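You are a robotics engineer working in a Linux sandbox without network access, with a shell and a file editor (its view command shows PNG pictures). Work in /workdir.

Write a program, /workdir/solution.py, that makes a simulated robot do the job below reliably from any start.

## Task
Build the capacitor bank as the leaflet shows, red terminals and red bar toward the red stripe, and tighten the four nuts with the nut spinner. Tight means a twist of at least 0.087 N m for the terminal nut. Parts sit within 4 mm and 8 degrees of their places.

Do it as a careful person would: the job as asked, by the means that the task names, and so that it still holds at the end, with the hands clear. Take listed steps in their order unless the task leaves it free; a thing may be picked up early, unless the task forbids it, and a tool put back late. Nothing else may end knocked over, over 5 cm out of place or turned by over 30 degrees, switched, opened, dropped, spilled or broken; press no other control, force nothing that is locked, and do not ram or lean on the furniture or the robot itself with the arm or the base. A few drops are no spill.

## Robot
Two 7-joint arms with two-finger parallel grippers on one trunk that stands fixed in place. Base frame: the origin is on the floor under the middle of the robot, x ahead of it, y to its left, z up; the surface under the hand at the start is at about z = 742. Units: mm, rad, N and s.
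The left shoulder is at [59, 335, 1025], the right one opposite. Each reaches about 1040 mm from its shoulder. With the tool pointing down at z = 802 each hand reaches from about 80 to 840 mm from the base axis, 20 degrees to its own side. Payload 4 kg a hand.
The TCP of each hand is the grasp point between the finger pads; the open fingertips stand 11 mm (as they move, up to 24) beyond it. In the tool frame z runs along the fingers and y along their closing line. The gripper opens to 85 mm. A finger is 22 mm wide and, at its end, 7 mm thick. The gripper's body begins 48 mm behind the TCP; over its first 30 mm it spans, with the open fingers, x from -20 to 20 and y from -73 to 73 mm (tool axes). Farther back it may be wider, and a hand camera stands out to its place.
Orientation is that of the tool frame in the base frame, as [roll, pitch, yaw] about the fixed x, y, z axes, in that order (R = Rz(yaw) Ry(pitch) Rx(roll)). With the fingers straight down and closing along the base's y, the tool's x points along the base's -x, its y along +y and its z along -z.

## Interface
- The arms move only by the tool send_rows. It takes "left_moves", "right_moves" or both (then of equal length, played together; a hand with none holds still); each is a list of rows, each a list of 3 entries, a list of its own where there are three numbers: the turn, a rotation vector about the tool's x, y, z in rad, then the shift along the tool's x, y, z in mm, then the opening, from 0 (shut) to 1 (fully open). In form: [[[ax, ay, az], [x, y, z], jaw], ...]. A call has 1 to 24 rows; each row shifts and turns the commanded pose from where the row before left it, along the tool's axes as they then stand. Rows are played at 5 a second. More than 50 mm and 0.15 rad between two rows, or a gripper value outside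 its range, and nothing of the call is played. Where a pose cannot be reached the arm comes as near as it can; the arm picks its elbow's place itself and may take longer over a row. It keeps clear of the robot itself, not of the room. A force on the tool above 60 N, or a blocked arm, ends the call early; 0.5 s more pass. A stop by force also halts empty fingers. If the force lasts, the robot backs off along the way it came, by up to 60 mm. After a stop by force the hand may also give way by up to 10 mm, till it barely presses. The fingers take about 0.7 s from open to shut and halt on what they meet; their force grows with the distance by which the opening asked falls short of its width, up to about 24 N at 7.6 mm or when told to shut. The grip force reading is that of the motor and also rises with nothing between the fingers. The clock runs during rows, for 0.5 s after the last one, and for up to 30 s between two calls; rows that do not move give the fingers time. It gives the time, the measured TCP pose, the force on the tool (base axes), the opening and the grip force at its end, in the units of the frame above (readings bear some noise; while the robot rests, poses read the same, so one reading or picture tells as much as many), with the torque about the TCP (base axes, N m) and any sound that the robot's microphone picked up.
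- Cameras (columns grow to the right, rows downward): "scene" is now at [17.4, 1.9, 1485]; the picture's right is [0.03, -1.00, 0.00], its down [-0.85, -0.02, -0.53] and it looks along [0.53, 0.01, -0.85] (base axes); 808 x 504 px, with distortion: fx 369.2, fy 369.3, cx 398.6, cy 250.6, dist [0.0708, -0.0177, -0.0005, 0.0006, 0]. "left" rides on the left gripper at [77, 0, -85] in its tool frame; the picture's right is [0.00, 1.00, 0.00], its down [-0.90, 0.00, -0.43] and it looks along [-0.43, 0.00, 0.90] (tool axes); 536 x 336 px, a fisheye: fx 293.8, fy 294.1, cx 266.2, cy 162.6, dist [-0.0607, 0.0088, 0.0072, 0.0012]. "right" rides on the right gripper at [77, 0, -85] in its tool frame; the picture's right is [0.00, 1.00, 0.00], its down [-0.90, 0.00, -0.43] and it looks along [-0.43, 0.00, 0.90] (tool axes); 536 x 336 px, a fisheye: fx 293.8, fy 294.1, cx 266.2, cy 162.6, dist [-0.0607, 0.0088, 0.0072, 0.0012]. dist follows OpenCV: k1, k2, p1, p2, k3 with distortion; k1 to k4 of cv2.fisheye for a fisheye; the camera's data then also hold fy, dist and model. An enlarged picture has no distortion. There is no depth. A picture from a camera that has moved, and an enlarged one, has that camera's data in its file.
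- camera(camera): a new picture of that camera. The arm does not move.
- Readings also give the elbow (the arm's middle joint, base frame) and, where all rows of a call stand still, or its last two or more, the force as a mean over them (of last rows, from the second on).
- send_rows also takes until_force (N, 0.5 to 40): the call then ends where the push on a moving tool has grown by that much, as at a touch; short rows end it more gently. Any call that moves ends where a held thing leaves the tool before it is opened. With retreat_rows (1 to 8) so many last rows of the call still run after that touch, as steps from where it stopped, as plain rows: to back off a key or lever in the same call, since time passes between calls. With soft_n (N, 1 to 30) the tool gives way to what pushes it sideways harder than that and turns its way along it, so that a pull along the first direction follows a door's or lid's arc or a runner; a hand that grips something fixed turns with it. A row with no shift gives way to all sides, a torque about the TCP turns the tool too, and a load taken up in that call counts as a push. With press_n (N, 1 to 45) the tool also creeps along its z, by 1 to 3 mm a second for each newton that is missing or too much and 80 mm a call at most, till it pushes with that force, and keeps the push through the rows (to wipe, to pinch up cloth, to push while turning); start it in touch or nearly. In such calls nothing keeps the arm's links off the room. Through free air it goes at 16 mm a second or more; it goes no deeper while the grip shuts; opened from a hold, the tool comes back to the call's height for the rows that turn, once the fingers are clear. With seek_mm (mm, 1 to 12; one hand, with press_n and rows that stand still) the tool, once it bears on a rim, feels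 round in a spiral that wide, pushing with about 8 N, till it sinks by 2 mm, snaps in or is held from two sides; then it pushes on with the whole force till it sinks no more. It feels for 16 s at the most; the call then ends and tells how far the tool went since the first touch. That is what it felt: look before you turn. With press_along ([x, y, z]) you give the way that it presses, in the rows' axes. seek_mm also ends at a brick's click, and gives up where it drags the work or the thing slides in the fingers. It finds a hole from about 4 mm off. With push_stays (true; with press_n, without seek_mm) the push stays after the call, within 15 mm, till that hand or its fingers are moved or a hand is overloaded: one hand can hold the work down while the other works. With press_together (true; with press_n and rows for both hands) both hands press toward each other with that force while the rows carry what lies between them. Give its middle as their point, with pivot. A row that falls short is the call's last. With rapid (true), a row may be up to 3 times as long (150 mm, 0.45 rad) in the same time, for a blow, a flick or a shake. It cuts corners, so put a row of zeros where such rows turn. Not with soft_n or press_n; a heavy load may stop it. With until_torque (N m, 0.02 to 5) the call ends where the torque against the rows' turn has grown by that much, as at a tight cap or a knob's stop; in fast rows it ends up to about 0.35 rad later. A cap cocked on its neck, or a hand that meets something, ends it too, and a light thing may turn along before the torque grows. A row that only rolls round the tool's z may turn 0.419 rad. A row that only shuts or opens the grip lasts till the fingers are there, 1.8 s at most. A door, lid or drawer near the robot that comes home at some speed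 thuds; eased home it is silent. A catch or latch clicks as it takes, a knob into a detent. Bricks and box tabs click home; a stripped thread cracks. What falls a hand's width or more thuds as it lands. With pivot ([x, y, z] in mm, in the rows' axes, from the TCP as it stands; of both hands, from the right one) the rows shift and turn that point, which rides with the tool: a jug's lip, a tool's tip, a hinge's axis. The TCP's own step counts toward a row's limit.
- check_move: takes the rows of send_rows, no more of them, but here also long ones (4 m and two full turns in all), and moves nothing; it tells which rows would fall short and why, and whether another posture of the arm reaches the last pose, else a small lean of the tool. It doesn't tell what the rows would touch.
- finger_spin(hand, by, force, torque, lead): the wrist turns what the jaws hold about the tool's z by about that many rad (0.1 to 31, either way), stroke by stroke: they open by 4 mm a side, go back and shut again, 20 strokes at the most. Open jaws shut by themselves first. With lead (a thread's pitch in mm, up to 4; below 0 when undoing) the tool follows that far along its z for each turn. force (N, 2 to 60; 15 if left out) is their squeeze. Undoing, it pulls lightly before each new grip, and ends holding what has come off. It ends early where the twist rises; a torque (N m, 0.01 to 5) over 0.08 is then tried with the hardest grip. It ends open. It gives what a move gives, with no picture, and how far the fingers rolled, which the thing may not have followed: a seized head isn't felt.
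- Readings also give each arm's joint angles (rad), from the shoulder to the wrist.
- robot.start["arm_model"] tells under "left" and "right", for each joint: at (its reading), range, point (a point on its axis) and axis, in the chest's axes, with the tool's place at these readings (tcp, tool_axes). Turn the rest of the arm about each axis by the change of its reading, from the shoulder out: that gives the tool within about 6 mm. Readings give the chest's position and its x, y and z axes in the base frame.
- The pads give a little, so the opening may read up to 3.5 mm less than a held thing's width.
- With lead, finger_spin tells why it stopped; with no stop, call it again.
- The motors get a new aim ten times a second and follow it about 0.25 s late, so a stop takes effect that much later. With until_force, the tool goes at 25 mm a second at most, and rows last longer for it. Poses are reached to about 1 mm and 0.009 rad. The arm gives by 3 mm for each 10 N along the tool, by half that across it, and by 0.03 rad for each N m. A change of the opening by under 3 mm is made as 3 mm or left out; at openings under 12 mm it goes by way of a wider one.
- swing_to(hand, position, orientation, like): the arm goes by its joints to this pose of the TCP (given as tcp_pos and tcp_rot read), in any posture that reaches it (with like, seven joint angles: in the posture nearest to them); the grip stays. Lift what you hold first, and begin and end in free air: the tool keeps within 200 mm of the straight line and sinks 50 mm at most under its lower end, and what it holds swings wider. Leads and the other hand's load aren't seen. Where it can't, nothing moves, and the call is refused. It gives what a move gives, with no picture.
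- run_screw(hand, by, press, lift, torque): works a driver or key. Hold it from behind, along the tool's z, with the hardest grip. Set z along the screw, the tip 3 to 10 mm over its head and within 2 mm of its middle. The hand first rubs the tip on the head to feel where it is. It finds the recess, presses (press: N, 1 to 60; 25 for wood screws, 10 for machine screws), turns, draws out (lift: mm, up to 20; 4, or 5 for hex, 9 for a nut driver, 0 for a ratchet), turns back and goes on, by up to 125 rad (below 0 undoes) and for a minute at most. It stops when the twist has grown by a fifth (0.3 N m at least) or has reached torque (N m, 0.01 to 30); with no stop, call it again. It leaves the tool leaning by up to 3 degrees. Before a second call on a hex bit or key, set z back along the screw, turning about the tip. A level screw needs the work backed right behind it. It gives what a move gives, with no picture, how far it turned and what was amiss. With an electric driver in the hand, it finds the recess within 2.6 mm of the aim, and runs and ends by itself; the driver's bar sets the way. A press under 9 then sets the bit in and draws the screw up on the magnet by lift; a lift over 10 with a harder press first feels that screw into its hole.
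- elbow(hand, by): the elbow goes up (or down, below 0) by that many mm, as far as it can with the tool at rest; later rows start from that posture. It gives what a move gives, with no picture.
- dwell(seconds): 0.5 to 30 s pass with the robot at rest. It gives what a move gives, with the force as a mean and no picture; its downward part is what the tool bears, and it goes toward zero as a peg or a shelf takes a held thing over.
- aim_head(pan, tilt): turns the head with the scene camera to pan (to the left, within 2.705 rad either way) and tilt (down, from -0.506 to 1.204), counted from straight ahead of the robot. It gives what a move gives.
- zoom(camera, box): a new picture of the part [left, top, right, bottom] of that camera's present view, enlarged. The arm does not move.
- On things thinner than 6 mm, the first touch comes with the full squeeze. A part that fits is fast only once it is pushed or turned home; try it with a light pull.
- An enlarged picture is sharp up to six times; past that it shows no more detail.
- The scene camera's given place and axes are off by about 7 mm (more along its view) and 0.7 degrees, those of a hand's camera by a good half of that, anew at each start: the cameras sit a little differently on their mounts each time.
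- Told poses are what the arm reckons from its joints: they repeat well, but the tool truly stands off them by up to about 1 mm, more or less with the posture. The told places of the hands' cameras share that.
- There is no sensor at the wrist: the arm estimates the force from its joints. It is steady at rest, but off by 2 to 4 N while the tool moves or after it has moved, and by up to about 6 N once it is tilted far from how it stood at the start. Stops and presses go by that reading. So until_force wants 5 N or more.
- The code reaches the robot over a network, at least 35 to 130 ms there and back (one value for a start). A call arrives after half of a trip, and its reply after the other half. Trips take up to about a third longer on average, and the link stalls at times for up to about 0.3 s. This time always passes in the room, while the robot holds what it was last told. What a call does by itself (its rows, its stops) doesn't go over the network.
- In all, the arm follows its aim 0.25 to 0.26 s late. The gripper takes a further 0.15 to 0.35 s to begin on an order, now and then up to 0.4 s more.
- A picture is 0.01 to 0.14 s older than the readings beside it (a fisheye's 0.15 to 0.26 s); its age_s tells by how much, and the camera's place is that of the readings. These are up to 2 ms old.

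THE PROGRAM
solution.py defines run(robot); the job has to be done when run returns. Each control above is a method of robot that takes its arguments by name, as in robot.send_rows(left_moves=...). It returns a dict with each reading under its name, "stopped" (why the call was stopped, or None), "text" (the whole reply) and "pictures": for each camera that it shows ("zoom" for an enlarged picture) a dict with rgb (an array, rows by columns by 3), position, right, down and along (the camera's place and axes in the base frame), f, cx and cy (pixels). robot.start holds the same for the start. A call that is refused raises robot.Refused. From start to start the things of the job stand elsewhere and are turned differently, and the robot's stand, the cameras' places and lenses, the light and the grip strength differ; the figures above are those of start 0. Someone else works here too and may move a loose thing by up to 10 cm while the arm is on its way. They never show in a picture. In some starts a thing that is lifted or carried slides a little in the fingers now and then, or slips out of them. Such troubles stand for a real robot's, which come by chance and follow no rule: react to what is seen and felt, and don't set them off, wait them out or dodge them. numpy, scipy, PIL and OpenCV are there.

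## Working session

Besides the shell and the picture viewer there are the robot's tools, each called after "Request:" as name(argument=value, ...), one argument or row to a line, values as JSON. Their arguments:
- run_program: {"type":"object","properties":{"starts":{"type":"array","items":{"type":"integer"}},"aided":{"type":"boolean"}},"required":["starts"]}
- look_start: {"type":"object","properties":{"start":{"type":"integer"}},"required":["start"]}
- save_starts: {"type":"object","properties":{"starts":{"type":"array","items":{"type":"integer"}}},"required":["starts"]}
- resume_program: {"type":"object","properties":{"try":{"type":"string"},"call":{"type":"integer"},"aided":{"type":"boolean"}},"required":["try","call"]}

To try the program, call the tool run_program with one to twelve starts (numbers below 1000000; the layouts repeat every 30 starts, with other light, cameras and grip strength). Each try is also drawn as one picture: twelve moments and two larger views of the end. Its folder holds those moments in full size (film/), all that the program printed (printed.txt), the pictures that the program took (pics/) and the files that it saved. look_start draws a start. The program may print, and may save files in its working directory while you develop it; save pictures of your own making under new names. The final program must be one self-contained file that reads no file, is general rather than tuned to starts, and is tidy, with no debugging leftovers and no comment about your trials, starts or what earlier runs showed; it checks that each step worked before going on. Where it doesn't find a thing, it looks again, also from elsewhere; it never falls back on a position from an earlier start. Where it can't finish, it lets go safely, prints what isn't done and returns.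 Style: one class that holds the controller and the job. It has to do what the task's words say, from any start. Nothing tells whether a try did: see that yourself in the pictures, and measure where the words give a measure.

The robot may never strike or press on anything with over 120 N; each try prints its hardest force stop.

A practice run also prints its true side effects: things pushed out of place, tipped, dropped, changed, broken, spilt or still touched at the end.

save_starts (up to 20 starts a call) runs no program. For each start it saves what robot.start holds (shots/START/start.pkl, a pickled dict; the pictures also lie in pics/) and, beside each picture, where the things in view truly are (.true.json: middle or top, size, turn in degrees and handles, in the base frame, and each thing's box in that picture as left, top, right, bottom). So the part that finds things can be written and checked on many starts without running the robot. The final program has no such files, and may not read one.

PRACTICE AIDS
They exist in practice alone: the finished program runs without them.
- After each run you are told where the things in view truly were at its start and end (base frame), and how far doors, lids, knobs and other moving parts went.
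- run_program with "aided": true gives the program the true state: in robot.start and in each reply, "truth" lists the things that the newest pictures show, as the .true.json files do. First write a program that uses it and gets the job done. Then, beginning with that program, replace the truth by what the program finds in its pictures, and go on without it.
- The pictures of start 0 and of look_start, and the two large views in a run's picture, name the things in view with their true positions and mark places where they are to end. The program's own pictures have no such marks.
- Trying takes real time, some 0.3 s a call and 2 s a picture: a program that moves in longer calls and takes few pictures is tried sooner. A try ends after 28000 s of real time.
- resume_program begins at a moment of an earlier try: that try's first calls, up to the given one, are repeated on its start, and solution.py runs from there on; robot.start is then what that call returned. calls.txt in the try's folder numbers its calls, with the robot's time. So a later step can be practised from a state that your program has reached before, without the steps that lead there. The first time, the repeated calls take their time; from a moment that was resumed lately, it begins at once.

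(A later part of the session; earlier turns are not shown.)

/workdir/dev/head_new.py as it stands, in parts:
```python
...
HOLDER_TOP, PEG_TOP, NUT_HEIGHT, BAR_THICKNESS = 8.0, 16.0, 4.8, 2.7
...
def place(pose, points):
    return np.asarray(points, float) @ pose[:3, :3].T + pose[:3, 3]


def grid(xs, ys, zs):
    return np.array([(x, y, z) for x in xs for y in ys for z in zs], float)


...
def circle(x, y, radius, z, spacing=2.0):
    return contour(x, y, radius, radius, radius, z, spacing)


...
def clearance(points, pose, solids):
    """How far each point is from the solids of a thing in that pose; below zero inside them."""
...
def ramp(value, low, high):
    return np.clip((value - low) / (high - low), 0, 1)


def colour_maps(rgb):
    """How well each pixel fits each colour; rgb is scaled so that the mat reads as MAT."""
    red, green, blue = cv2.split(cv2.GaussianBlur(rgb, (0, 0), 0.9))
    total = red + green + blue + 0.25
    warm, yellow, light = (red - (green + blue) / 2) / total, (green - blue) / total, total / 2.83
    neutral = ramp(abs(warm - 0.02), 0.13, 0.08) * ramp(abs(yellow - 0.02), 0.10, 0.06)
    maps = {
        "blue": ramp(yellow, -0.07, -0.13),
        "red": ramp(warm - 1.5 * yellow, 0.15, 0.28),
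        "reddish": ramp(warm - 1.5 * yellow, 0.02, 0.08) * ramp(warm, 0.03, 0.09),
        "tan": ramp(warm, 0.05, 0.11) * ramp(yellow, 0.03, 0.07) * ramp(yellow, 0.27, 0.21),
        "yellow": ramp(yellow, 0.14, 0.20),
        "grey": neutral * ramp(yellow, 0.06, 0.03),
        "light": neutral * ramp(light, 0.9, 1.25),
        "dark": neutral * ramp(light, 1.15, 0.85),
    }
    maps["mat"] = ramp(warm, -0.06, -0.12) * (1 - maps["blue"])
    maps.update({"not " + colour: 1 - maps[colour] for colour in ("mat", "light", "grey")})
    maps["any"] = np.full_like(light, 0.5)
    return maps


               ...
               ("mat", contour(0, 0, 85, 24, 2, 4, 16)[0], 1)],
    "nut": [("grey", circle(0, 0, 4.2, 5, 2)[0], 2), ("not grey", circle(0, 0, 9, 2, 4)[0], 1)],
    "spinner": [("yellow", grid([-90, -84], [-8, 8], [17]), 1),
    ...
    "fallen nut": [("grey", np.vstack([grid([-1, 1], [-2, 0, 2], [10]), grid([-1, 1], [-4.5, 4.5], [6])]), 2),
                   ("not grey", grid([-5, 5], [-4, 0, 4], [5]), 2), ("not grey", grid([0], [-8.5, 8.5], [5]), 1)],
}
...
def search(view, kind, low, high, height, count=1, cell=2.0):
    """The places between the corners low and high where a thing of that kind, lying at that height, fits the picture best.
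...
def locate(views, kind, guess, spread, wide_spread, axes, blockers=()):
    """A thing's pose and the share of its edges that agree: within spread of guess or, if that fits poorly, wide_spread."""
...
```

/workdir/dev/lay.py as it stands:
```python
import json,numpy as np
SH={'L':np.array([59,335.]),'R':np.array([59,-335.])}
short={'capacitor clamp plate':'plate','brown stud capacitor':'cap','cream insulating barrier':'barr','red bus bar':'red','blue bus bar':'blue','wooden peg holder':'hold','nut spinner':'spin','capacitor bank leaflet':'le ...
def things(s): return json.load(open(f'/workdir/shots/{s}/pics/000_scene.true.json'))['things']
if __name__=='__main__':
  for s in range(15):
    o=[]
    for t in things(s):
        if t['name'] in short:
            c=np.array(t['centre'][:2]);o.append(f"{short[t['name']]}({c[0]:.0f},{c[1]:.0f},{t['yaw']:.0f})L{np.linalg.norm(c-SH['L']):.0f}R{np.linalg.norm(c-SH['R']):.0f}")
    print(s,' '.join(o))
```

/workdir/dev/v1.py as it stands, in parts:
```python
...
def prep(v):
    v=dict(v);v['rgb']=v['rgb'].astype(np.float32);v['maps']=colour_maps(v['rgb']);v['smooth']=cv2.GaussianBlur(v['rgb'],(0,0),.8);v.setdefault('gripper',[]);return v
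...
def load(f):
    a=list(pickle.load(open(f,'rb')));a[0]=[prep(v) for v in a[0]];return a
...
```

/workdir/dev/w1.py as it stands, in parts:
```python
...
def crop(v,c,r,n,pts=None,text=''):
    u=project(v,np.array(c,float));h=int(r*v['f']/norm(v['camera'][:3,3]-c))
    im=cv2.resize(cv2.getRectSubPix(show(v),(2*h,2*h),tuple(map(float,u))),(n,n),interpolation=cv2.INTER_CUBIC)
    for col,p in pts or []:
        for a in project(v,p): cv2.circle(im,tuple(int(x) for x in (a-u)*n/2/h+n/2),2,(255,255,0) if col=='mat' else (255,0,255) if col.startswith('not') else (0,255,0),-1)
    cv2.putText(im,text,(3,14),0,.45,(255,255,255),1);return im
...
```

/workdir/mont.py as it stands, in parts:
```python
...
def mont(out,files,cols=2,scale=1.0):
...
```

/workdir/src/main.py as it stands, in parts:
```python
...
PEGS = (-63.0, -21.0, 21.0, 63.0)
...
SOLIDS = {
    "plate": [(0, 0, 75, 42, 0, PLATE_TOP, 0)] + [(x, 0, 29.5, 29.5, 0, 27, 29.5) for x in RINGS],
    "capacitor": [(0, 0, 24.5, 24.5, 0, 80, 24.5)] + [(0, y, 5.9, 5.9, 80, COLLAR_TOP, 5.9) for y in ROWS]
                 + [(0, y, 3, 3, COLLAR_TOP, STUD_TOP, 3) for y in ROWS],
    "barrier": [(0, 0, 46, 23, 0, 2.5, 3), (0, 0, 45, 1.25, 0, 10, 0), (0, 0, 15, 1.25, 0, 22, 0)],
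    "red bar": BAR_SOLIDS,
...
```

View /workdir/pics/v4.png

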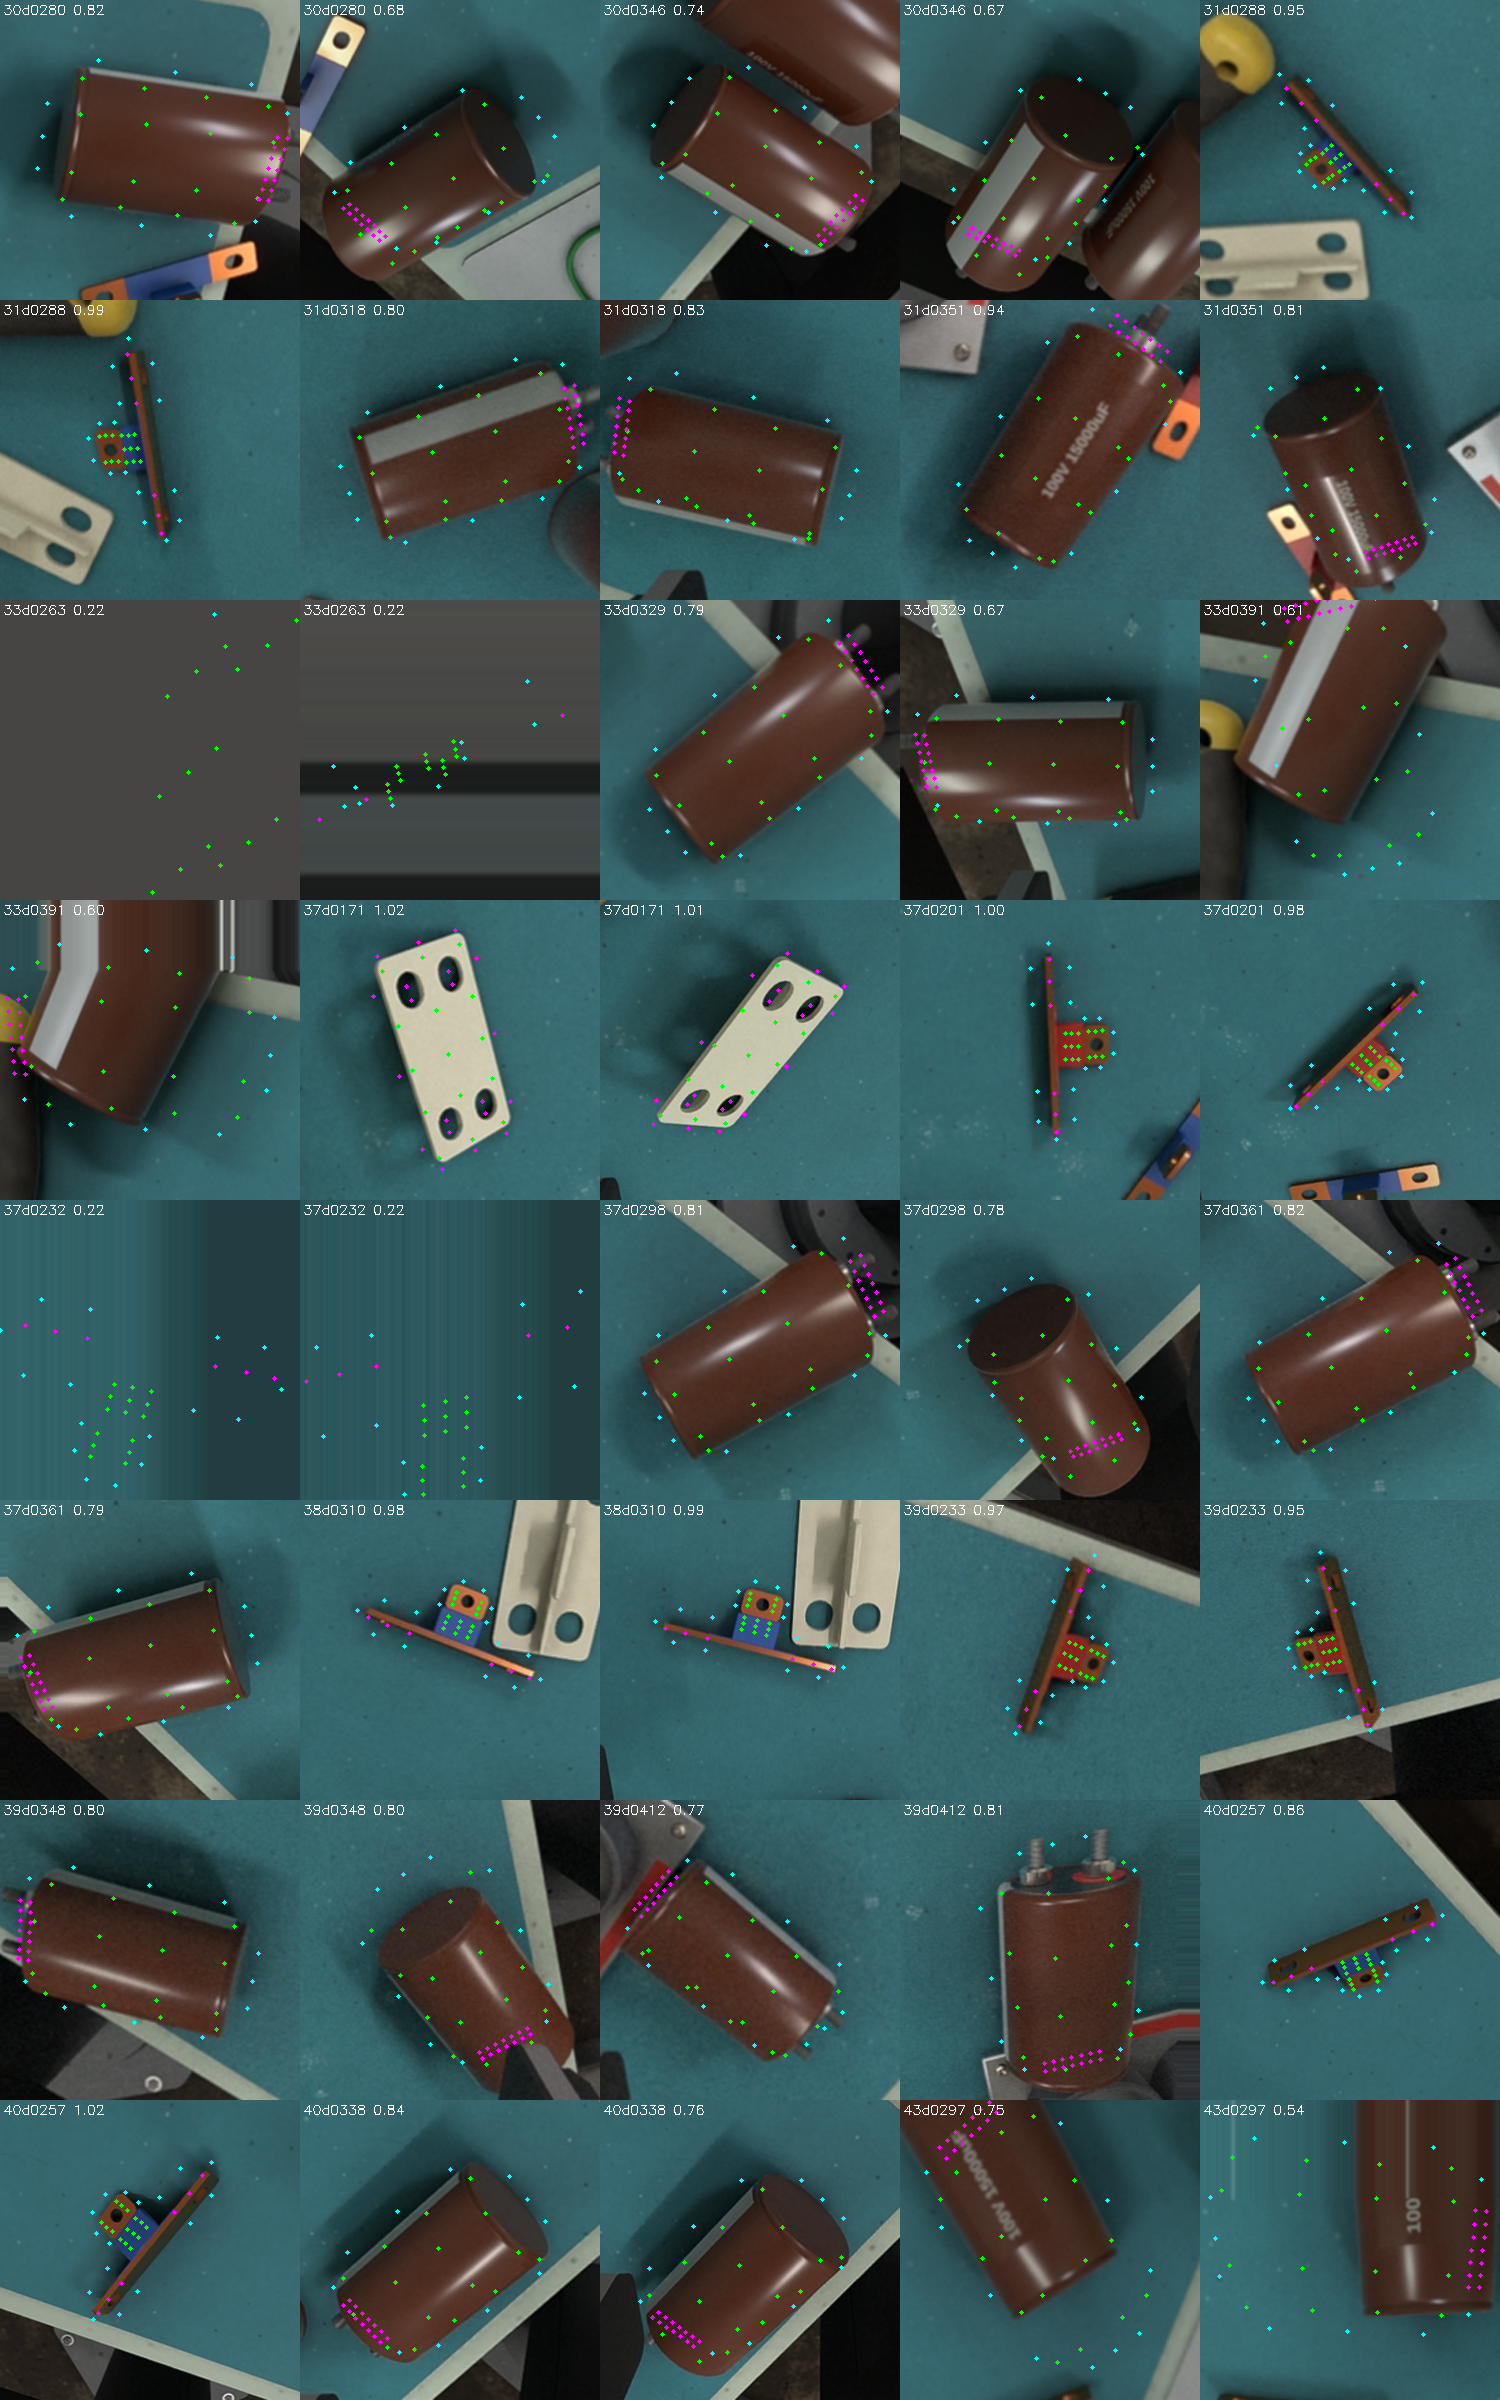

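```bash
cd /workdir/dev; cat > w2.py <<'EOF'
from w1 import *
name,P,vs,level,things=pickle.load(open('/workdir/runs/019_start37/d0171_natural_barrier.pkl','rb'))
for v,T in vs:
    v=prep(v);C=np.array([558,-139.]);s,p=search(v,'barrier',C-40,C+40,level)[0]
    print('barrier as standing',round(s,2),round(locate([v],'barrier',p,(2,2,0,0,0,.04),(5,5,0,0,0,.1),p)[1],2))
ims=[]
for f in sorted(glob.glob('/workdir/runs/019*/d*nut.pkl')):
    name,P,vs,level,things=pickle.load(open(f,'rb'));tag=f[23:25]+f[26:31]
    v,T=vs[0];v=prep(v);H=things['holder']
    loose=[t for t in T if 'terminal nut' in t['name'] and t['centre'][2]<757.5]
    out=[]
    for h in (0,HOLDER_TOP):
        for s,p in search(v,'nut',P[:2]-125,P[:2]+125,level+h,8,1.0):
            on=clearance(p[:3,3]-(0,0,h-2),H,SOLIDS['holder'][:1])<0
            peg=min(norm(place(inv(H),p[:3,3])[:2]-(x,0)) for x in PEGS)
            if on==(h>0) and peg>8 and s>.5: out.append((s,p))
    out.sort(key=lambda e:-e[0]);txt=[]
    for s,p in out[:5]:
        d=min([norm(p[:2,3]-t['centre'][:2]) for t in loose]+[99]);q=locate([v],'nut',p,(1,1,0,0,0,.2),(1.5,1.5,0,0,0,.27),p)[1]
        txt.append('%.2f/q%.2f/d%.0f'%(s,q,d))
    print(tag,[(t['centre'],round(t['foot_top_z'][1]-t['foot_top_z'][0])) for t in loose if norm(t['centre'][:2]-P[:2])<130],' '.join(txt))
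EOF
time python3 w2.py | sed 's/\.0//g'
```

```text
barrier as standing 0.96 0.42
barrier as standing 0.75 0.25
30d0064 [([603, 103, 744], 4)] 12/q0.97/d1 0.83/q0.73/d87 0.80/q0.30/d99 0.80/q0.37/d99 0.80/q0.27/d99
30d0098 [([603, 103, 744], 4), ([569, 124, 752], 4)] 12/q10/d0 10/q0.83/d0 0.86/q0.70/d84 0.80/q0.93/d99 0.75/q0.57/d84
30d0136 [([603, 103, 744], 4), ([569, 124, 752], 4)] 11/q0.93/d1 0.84/q0.70/d87 0.83/q0.63/d99 0.81/q0.47/d99 0.76/q0.67/d99
31d0065 [([547, 57, 755], 11)] 0.86/q0.70/d99 0.83/q0.83/d99 0.78/q0.30/d99 0.78/q0.37/d99 0.77/q0.40/d99
31d0099 [([547, 57, 755], 11), ([570, 15, 752], 4)] 0.94/q10/d1 0.84/q0.77/d99 0.84/q0.63/d99 0.78/q0.40/d99 0.78/q0.37/d99
31d0138 [([547, 57, 755], 11), ([570, 15, 752], 4), ([535, -3, 744], 4)] 10/q0.97/d1 0.94/q10/d1 0.78/q0.33/d99 0.78/q0.27/d99 0.78/q0.43/d99
33d0063 [] 0.84/q0.67/d99 0.74/q0.30/d99 0.74/q0.40/d99 0.74/q0.37/d99
33d0096 [([465, 32, 752], 4)] 0.85/q0.77/d99 0.75/q0.37/d99 0.75/q0.40/d99 0.74/q0.33/d99
33d0130 [([465, 32, 752], 4), ([472, -25, 755], 10)] 0.81/q0.30/d99 0.76/q0.87/d1 0.75/q0.40/d99 0.75/q0.37/d99 0.75/q0.27/d99
37d0066 [([507, 13, 744], 4)] 12/q10/d2 0.84/q0.50/d99 0.82/q0.47/d99 0.81/q0.53/d99 0.80/q0.37/d99
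37d0102 [([507, 13, 744], 4), ([607, 12, 755], 15)] 12/q10/d1 0.83/q0.40/d99 0.80/q0.27/d99 0.79/q0.30/d99 0.79/q0.50/d99
37d0141 [([507, 13, 744], 4), ([607, 12, 755], 15), ([625, -37, 752], 4)] 12/q10/d1 0.76/q0.63/d99 0.75/q0.67/d99 0.74/q0.37/d99 0.74/q0.47/d99
38d0063 [([575, 186, 744], 4)] 12/q10/d1 0.63/q0.63/d99 0.62/q0.77/d99 0.51/q0.63/d99 0.51/q0.53/d99
38d0097 [([575, 186, 744], 4), ([556, 136, 752], 4)] 11/q10/d1 0.91/q10/d1 0.87/q0.57/d97 0.81/q0.33/d99 0.81/q0.40/d99
38d0133 [([575, 186, 744], 4), ([556, 136, 752], 4), ([561, 123, 752], 4)] 12/q10/d0 0.99/q10/d0 0.95/q10/d1 0.81/q0.47/d99 0.80/q0.53/d96
39d0063 [([538, -47, 744], 4)] 12/q10/d2 0.89/q0.70/d99 0.85/q0.50/d99 0.83/q0.63/d75 0.83/q0.43/d99
39d0101 [([538, -47, 744], 4)] 12/q10/d1 0.85/q0.67/d92 0.84/q0.87/d76 0.81/q0.50/d99 0.80/q0.23/d99
39d0138 [([538, -47, 744], 4), ([633, 48, 747], 15)] 12/q10/d1 0.87/q0.50/d99 0.86/q0.83/d78 0.84/q0.57/d99 0.83/q0.80/d91
40d0064 [([540, 53, 752], 4)] 0.91/q0.77/d99 0.90/q0.60/d99 0.88/q0.83/d1 0.86/q0.80/d77 0.84/q0.43/d99
40d0098 [([540, 53, 752], 4), ([477, 80, 744], 4)] 12/q10/d1 0.83/q0.40/d83 0.82/q0.53/d57 0.81/q0.73/d68 0.79/q0.43/d52
40d0134 [([540, 53, 752], 4), ([477, 80, 744], 4), ([580, -32, 744], 4)] 12/q10/d1 12/q10/d1 0.83/q0.43/d99 0.82/q0.43/d80 0.82/q0.83/d69
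43d0065 [([524, 166, 752], 4)] 12/q10/d1 0.86/q0.77/d66 0.80/q0.33/d89 0.80/q0.33/d86 0.79/q0.27/d85
43d0099 [([524, 166, 752], 4), ([535, 143, 752], 4)] 0.88/q10/d1 0.81/q0.60/d64 0.80/q0.30/d88 0.78/q0.30/d98 0.77/q0.44/d99
43d0138 [([524, 166, 752], 4), ([535, 143, 752], 4), ([545, 113, 755], 15)] 11/q10/d0 0.98/q10/d1 0.85/q0.73/d63 0.82/q0.73/d99 0.81/q0.37/d89
real	0m13.190s
user	0m13.030s
sys	0m0.293s
```

```bash
cd /workdir/dev; python3 - <<'EOF'
s=open('head_new.py').read()
s=s.replace('''    maps.update({"not " + colour: 1 - maps[colour] for colour in ("mat", "light", "grey")})
''','''    maps["ground"] = np.maximum(maps["mat"], ramp(warm, 0.04, 0.09) * ramp(yellow, 0.02, 0.05))
    maps.update({"not " + colour: 1 - maps[colour] for colour in ("mat", "light", "ground")})
''')
s=s.replace('''"nut": [("grey", circle(0, 0, 4.2, 5, 2)[0], 2), ("not grey", circle(0, 0, 9, 2, 4)[0], 1)],''',
'''"nut": [("grey", circle(0, 0, 4.2, 5, 2)[0], 1), ("ground", circle(0, 0, 9.5, 3, 3)[0], 2)],''')
s=s.replace('''("not grey", grid([-5, 5], [-4, 0, 4], [5]), 2), ("not grey", grid([0], [-8.5, 8.5], [5]), 1)]''','''("ground", grid([-5, 5], [-4, 0, 4], [5]), 2), ("ground", grid([0], [-8.5, 8.5], [5]), 1)]''')
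s=s.replace('''for colour in ("mat", "light", "ground")})''','''for colour in ("mat", "light")})''')
open('head_new.py','w').write(s)
EOF
cat > w2.py <<'EOF'
from w1 import *
ims=[];seen=set()
for f in sorted(glob.glob('/workdir/runs/019*/d*nut.pkl')):
    name,P,vs,level,things=pickle.load(open(f,'rb'));tag=f[23:25]+f[26:31]
    v,T=vs[0];v=prep(v);H=things['holder']
    loose=[t for t in T if 'terminal nut' in t['name'] and t['centre'][2]<757.5]
    out=[]
    for h in (0,HOLDER_TOP):
        for s,p in search(v,'nut',P[:2]-125,P[:2]+125,level+h,10,1.0):
            on=clearance(p[:3,3]-(0,0,h-2),H,SOLIDS['holder'][:1])<0
            peg=min(norm(place(inv(H),p[:3,3])[:2]-(x,0)) for x in PEGS)
            if on==(h>0) and peg>8 and s>.5: out.append((s,p))
    out.sort(key=lambda e:-e[0]);txt=[]
    for s,p in out[:5]:
        d=min([norm(p[:2,3]-t['centre'][:2]) for t in loose]+[99]);txt.append('%.2f%s'%(s,'*' if d<5 else ''))
        if d>=5 and s>.8 and (tag[:2],int(p[0,3]/8),int(p[1,3]/8)) not in seen: seen.add((tag[:2],int(p[0,3]/8),int(p[1,3]/8)));ims.append(crop(v,p[:3,3],25,190,None,'FALSE %s %.2f'%(tag,s)))
    for t in loose:
        if norm(t['centre'][:2]-P[:2])<130 and (tag[:2],*t['centre']) not in seen and not any(norm(p[:2,3]-t['centre'][:2])<5 and s>.85 for s,p in out):
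            seen.add((tag[:2],*t['centre']));ims.append(crop(v,np.array(t['centre']),25,190,None,'MISS %s'%tag))
    print(tag,[round(t['foot_top_z'][1]-t['foot_top_z'][0]) for t in loose if norm(t['centre'][:2]-P[:2])<130],' '.join(txt))
mont('/workdir/pics/v4.png',ims,8)
EOF
python3 w2.py
```

```text
30d0064 [4] 1.01* 0.72 0.68 0.68 0.67
30d0098 [4, 4] 1.01* 0.92* 0.74 0.72 0.67
30d0136 [4, 4] 1.00* 0.82* 0.75 0.71 0.69
31d0065 [11] 0.72 0.71 0.68 0.61
31d0099 [11, 4] 0.95* 0.72 0.69 0.67 0.66
31d0138 [11, 4, 4] 0.99* 0.95* 0.72 0.68 0.67
33d0063 [] 0.72 0.71 0.71 0.66 0.65
33d0096 [4] 0.79* 0.73 0.72 0.72 0.70
33d0130 [4, 10] 0.80* 0.72 0.71 0.70 0.69*
37d0066 [4] 1.02* 0.73 0.71 0.69 0.67
37d0102 [4, 15] 1.02* 0.71* 0.65 0.64 0.64
37d0141 [4, 15, 4] 1.02* 0.77* 0.75* 0.75 0.71
38d0063 [4] 1.02* 0.67 0.66 0.65 0.63
38d0097 [4, 4] 1.02* 0.91* 0.72 0.65
38d0133 [4, 4, 4] 1.02* 0.97* 0.94* 0.67 0.66
39d0063 [4] 1.02* 0.79 0.71 0.70 0.69
39d0101 [4] 1.02* 0.71 0.70 0.68 0.68
39d0138 [4, 15] 1.02* 0.74 0.73* 0.72 0.70
40d0064 [4] 0.81* 0.74 0.74 0.74 0.71
40d0098 [4, 4] 1.02* 0.71* 0.69 0.69 0.68
40d0134 [4, 4, 4] 1.02* 1.02* 0.77* 0.71 0.71
43d0065 [4] 0.98* 0.97* 0.72 0.66 0.64
43d0099 [4, 4] 0.93* 0.88* 0.70 0.69 0.67
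43d0138 [4, 4, 15] 0.98* 0.93* 0.72 0.71* 0.69
```

View /workdir/pics/v4.png

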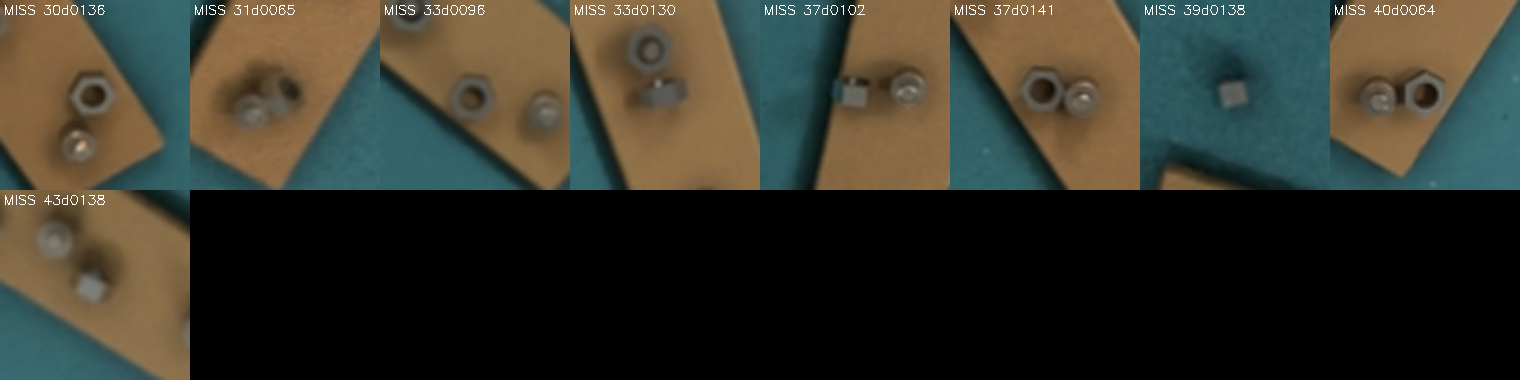

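```bash
cd /workdir/dev; python3 lay.py 2>&1 | cut -c1-250 | head -20; grep -h -o "\[.\{0,12\}stop[^]]*\]" ../runs/018*/printed.txt | sed -E 's/[0-9.]+/N/g' | sort | uniq -c | sort -rn | head -12 | cut -c1-330; grep -h "left the tool" ../runs/018*/printed.txt | head -2 | cut -c1-400
```

```text
0 plate(458,44,-27)L494R550 cap(624,276,128)L568R832 cap(430,-85,20)L560R447 barr(557,-91,-140)L655R555 red(663,118,105)L642R755 blue(368,235,-158)L325R648 spin(492,-218,10)L702R449 hold(579,70,-90)L584R659 leaf(806,117,-86)L778R873
1 plate(405,76,-100)L432R537 cap(432,217,10)L391R666 cap(265,259,57)L220R629 barr(484,313,-86)L426R775 red(277,156,65)L282R537 blue(324,-80,133)L492R368 hold(558,3,-84)L599R603 spin(495,-202,-7)L692R456 leaf(744,23,-86)L753R773
2 plate(399,156,94)L384R597 cap(575,232,165)L526R767 cap(361,316,-159)L303R718 barr(275,126,67)L301R509 red(418,-23,11)L507R476 blue(490,-67,96)L589R508 spin(334,-73,0)L492R380 hold(525,85,-95)L529R627 leaf(754,146,-84)L720R845
3 plate(543,170,159)L511R699 cap(338,-101,-147)L518R364 cap(367,200,-5)L336R617 barr(578,-192,168)L740R538 red(436,-162,81)L624R415 blue(336,-18,-165)L449R421 hold(468,-16,-75)L539R519 spin(389,-275,4)L694R335 leaf(794,10,-95)L804R812
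4 plate(446,252,-111)L396R703 cap(325,103,-77)L353R512 cap(352,-97,126)L522R377 barr(446,-158,90)L627R426 red(578,-66,123)L656R585 blue(260,-126,91)L503R290 spin(421,-260,-5)L696R370 hold(484,-16,-91)L551R531 leaf(759,32,-89)L763R790
5 plate(401,-86,-76)L542R423 cap(557,9,-108)L595R605 cap(516,-113,-12)L640R508 barr(595,-201,-14)L758R552 red(529,118,172)L518R653 blue(379,-341,112)L748R320 spin(564,-356,9)L856R505 hold(634,16,-94)L658R674 leaf(857,28,-90)L855R877
6 plate(400,38,-179)L452R505 cap(272,-121,-65)L503R302 cap(264,2,-46)L391R394 barr(468,-121,84)L613R462 red(309,-191,161)L582R289 blue(403,-165,-77)L607R384 spin(344,-274,11)L672R291 hold(551,-10,-102)L601R590 leaf(740,-6,-100)L762R756
7 plate(369,132,-5)L371R561 cap(429,-34,99)L523R477 cap(560,133,-15)L540R686 barr(553,-172,-51)L708R520 red(407,-160,-65)L605R390 blue(334,-137,76)L546R339 spin(516,-293,-2)L777R459 hold(606,-16,-64)L650R633 leaf(797,-76,-86)L845R782
8 plate(314,-8,23)L427R415 cap(312,232,-40)L273R621 cap(453,26,89)L501R534 barr(467,-140,-104)L626R452 red(435,180,145)L407R638 blue(587,-49,125)L653R600 spin(427,-228,-3)L673R383 hold(563,131,-52)L544R686 leaf(763,-25,-90)L791R769
9 plate(454,-51,-92)L552R486 cap(550,109,-114)L541R662 cap(545,210,54)L502R730 barr(538,-216,121)L730R494 red(445,-208,-123)L666R406 blue(346,-120,-4)L538R359 spin(422,-323,-4)L751R363 hold(598,-23,-86)L647R623 leaf(808,-116,-88)L874R780
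10 plate(439,-58,91)L547R470 cap(508,130,25)L494R646 cap(341,-89,-98)L509R374 barr(618,-70,-99)L690R619 red(366,221,-98)L327R635 blue(613,74,122)L612R689 spin(501,-252,16)L735R450 hold(549,-4,-91)L596R591 leaf(793,95,-97)L772R851
11 plate(476,-17,-94)L546R524 cap(480,173,164)L451R660 cap(650,72,152)L647R718 barr(363,-222,-13)L635R324 red(693,-32,83)L733R703 blue(358,-41,-92)L480R419 spin(555,-195,17)L726R515 hold(577,-50,-90)L645R591 leaf(828,-115,-88)L891R800
12 plate(415,-80,-90)L547R438 cap(298,2,115)L410R413 cap(466,107,81)L467R601 barr(436,-241,-77)L688R389 red(488,-117,-94)L623R481 blue(269,-162,40)L540R272 hold(545,-58,-88)L625R559 spin(451,-367,6)L804R393 leaf(698,-187,-86)L825R656
13 plate(434,52,-93)L470R539 cap(418,186,77)L389R633 cap(463,-147,-149)L629R446 barr(293,33,124)L382R436 red(586,-70,146)L665R590 blue(396,-147,79)L588R386 spin(506,-262,13)L746R453 hold(551,106,-79)L543R661 leaf(756,58,-94)L750R800
14 plate(315,117,-131)L336R519 cap(430,-215,70)L663R390 cap(473,54,-154)L500R568 barr(544,-243,19)L755R494 red(297,-150,18)L540R301 blue(468,-99,0)L596R472 hold(576,-50,-111)L645R590 leaf(760,-74,-94)L812R748 spin(354,-350,-9)L746R295
      3 ['stopped in row N (left hand): the held thing left the tool; the commanded pose is now the measured one']
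      1 ['stopped in row N (right hand): the held thing left the tool; the commanded pose is now the measured one']
      1 ['stopped (left hand): the held thing left the tool; the commanded pose is now the measured one']
   [292] send_rows {} => ['heard: thud', 'stopped in row 4 (left hand): the held thing left the tool; the commanded pose is now the measured one']
Trouble: the left hand did not arrive (stopped in row 4 (left hand): the held thing left the tool; the commanded pose is now the measured one)
```

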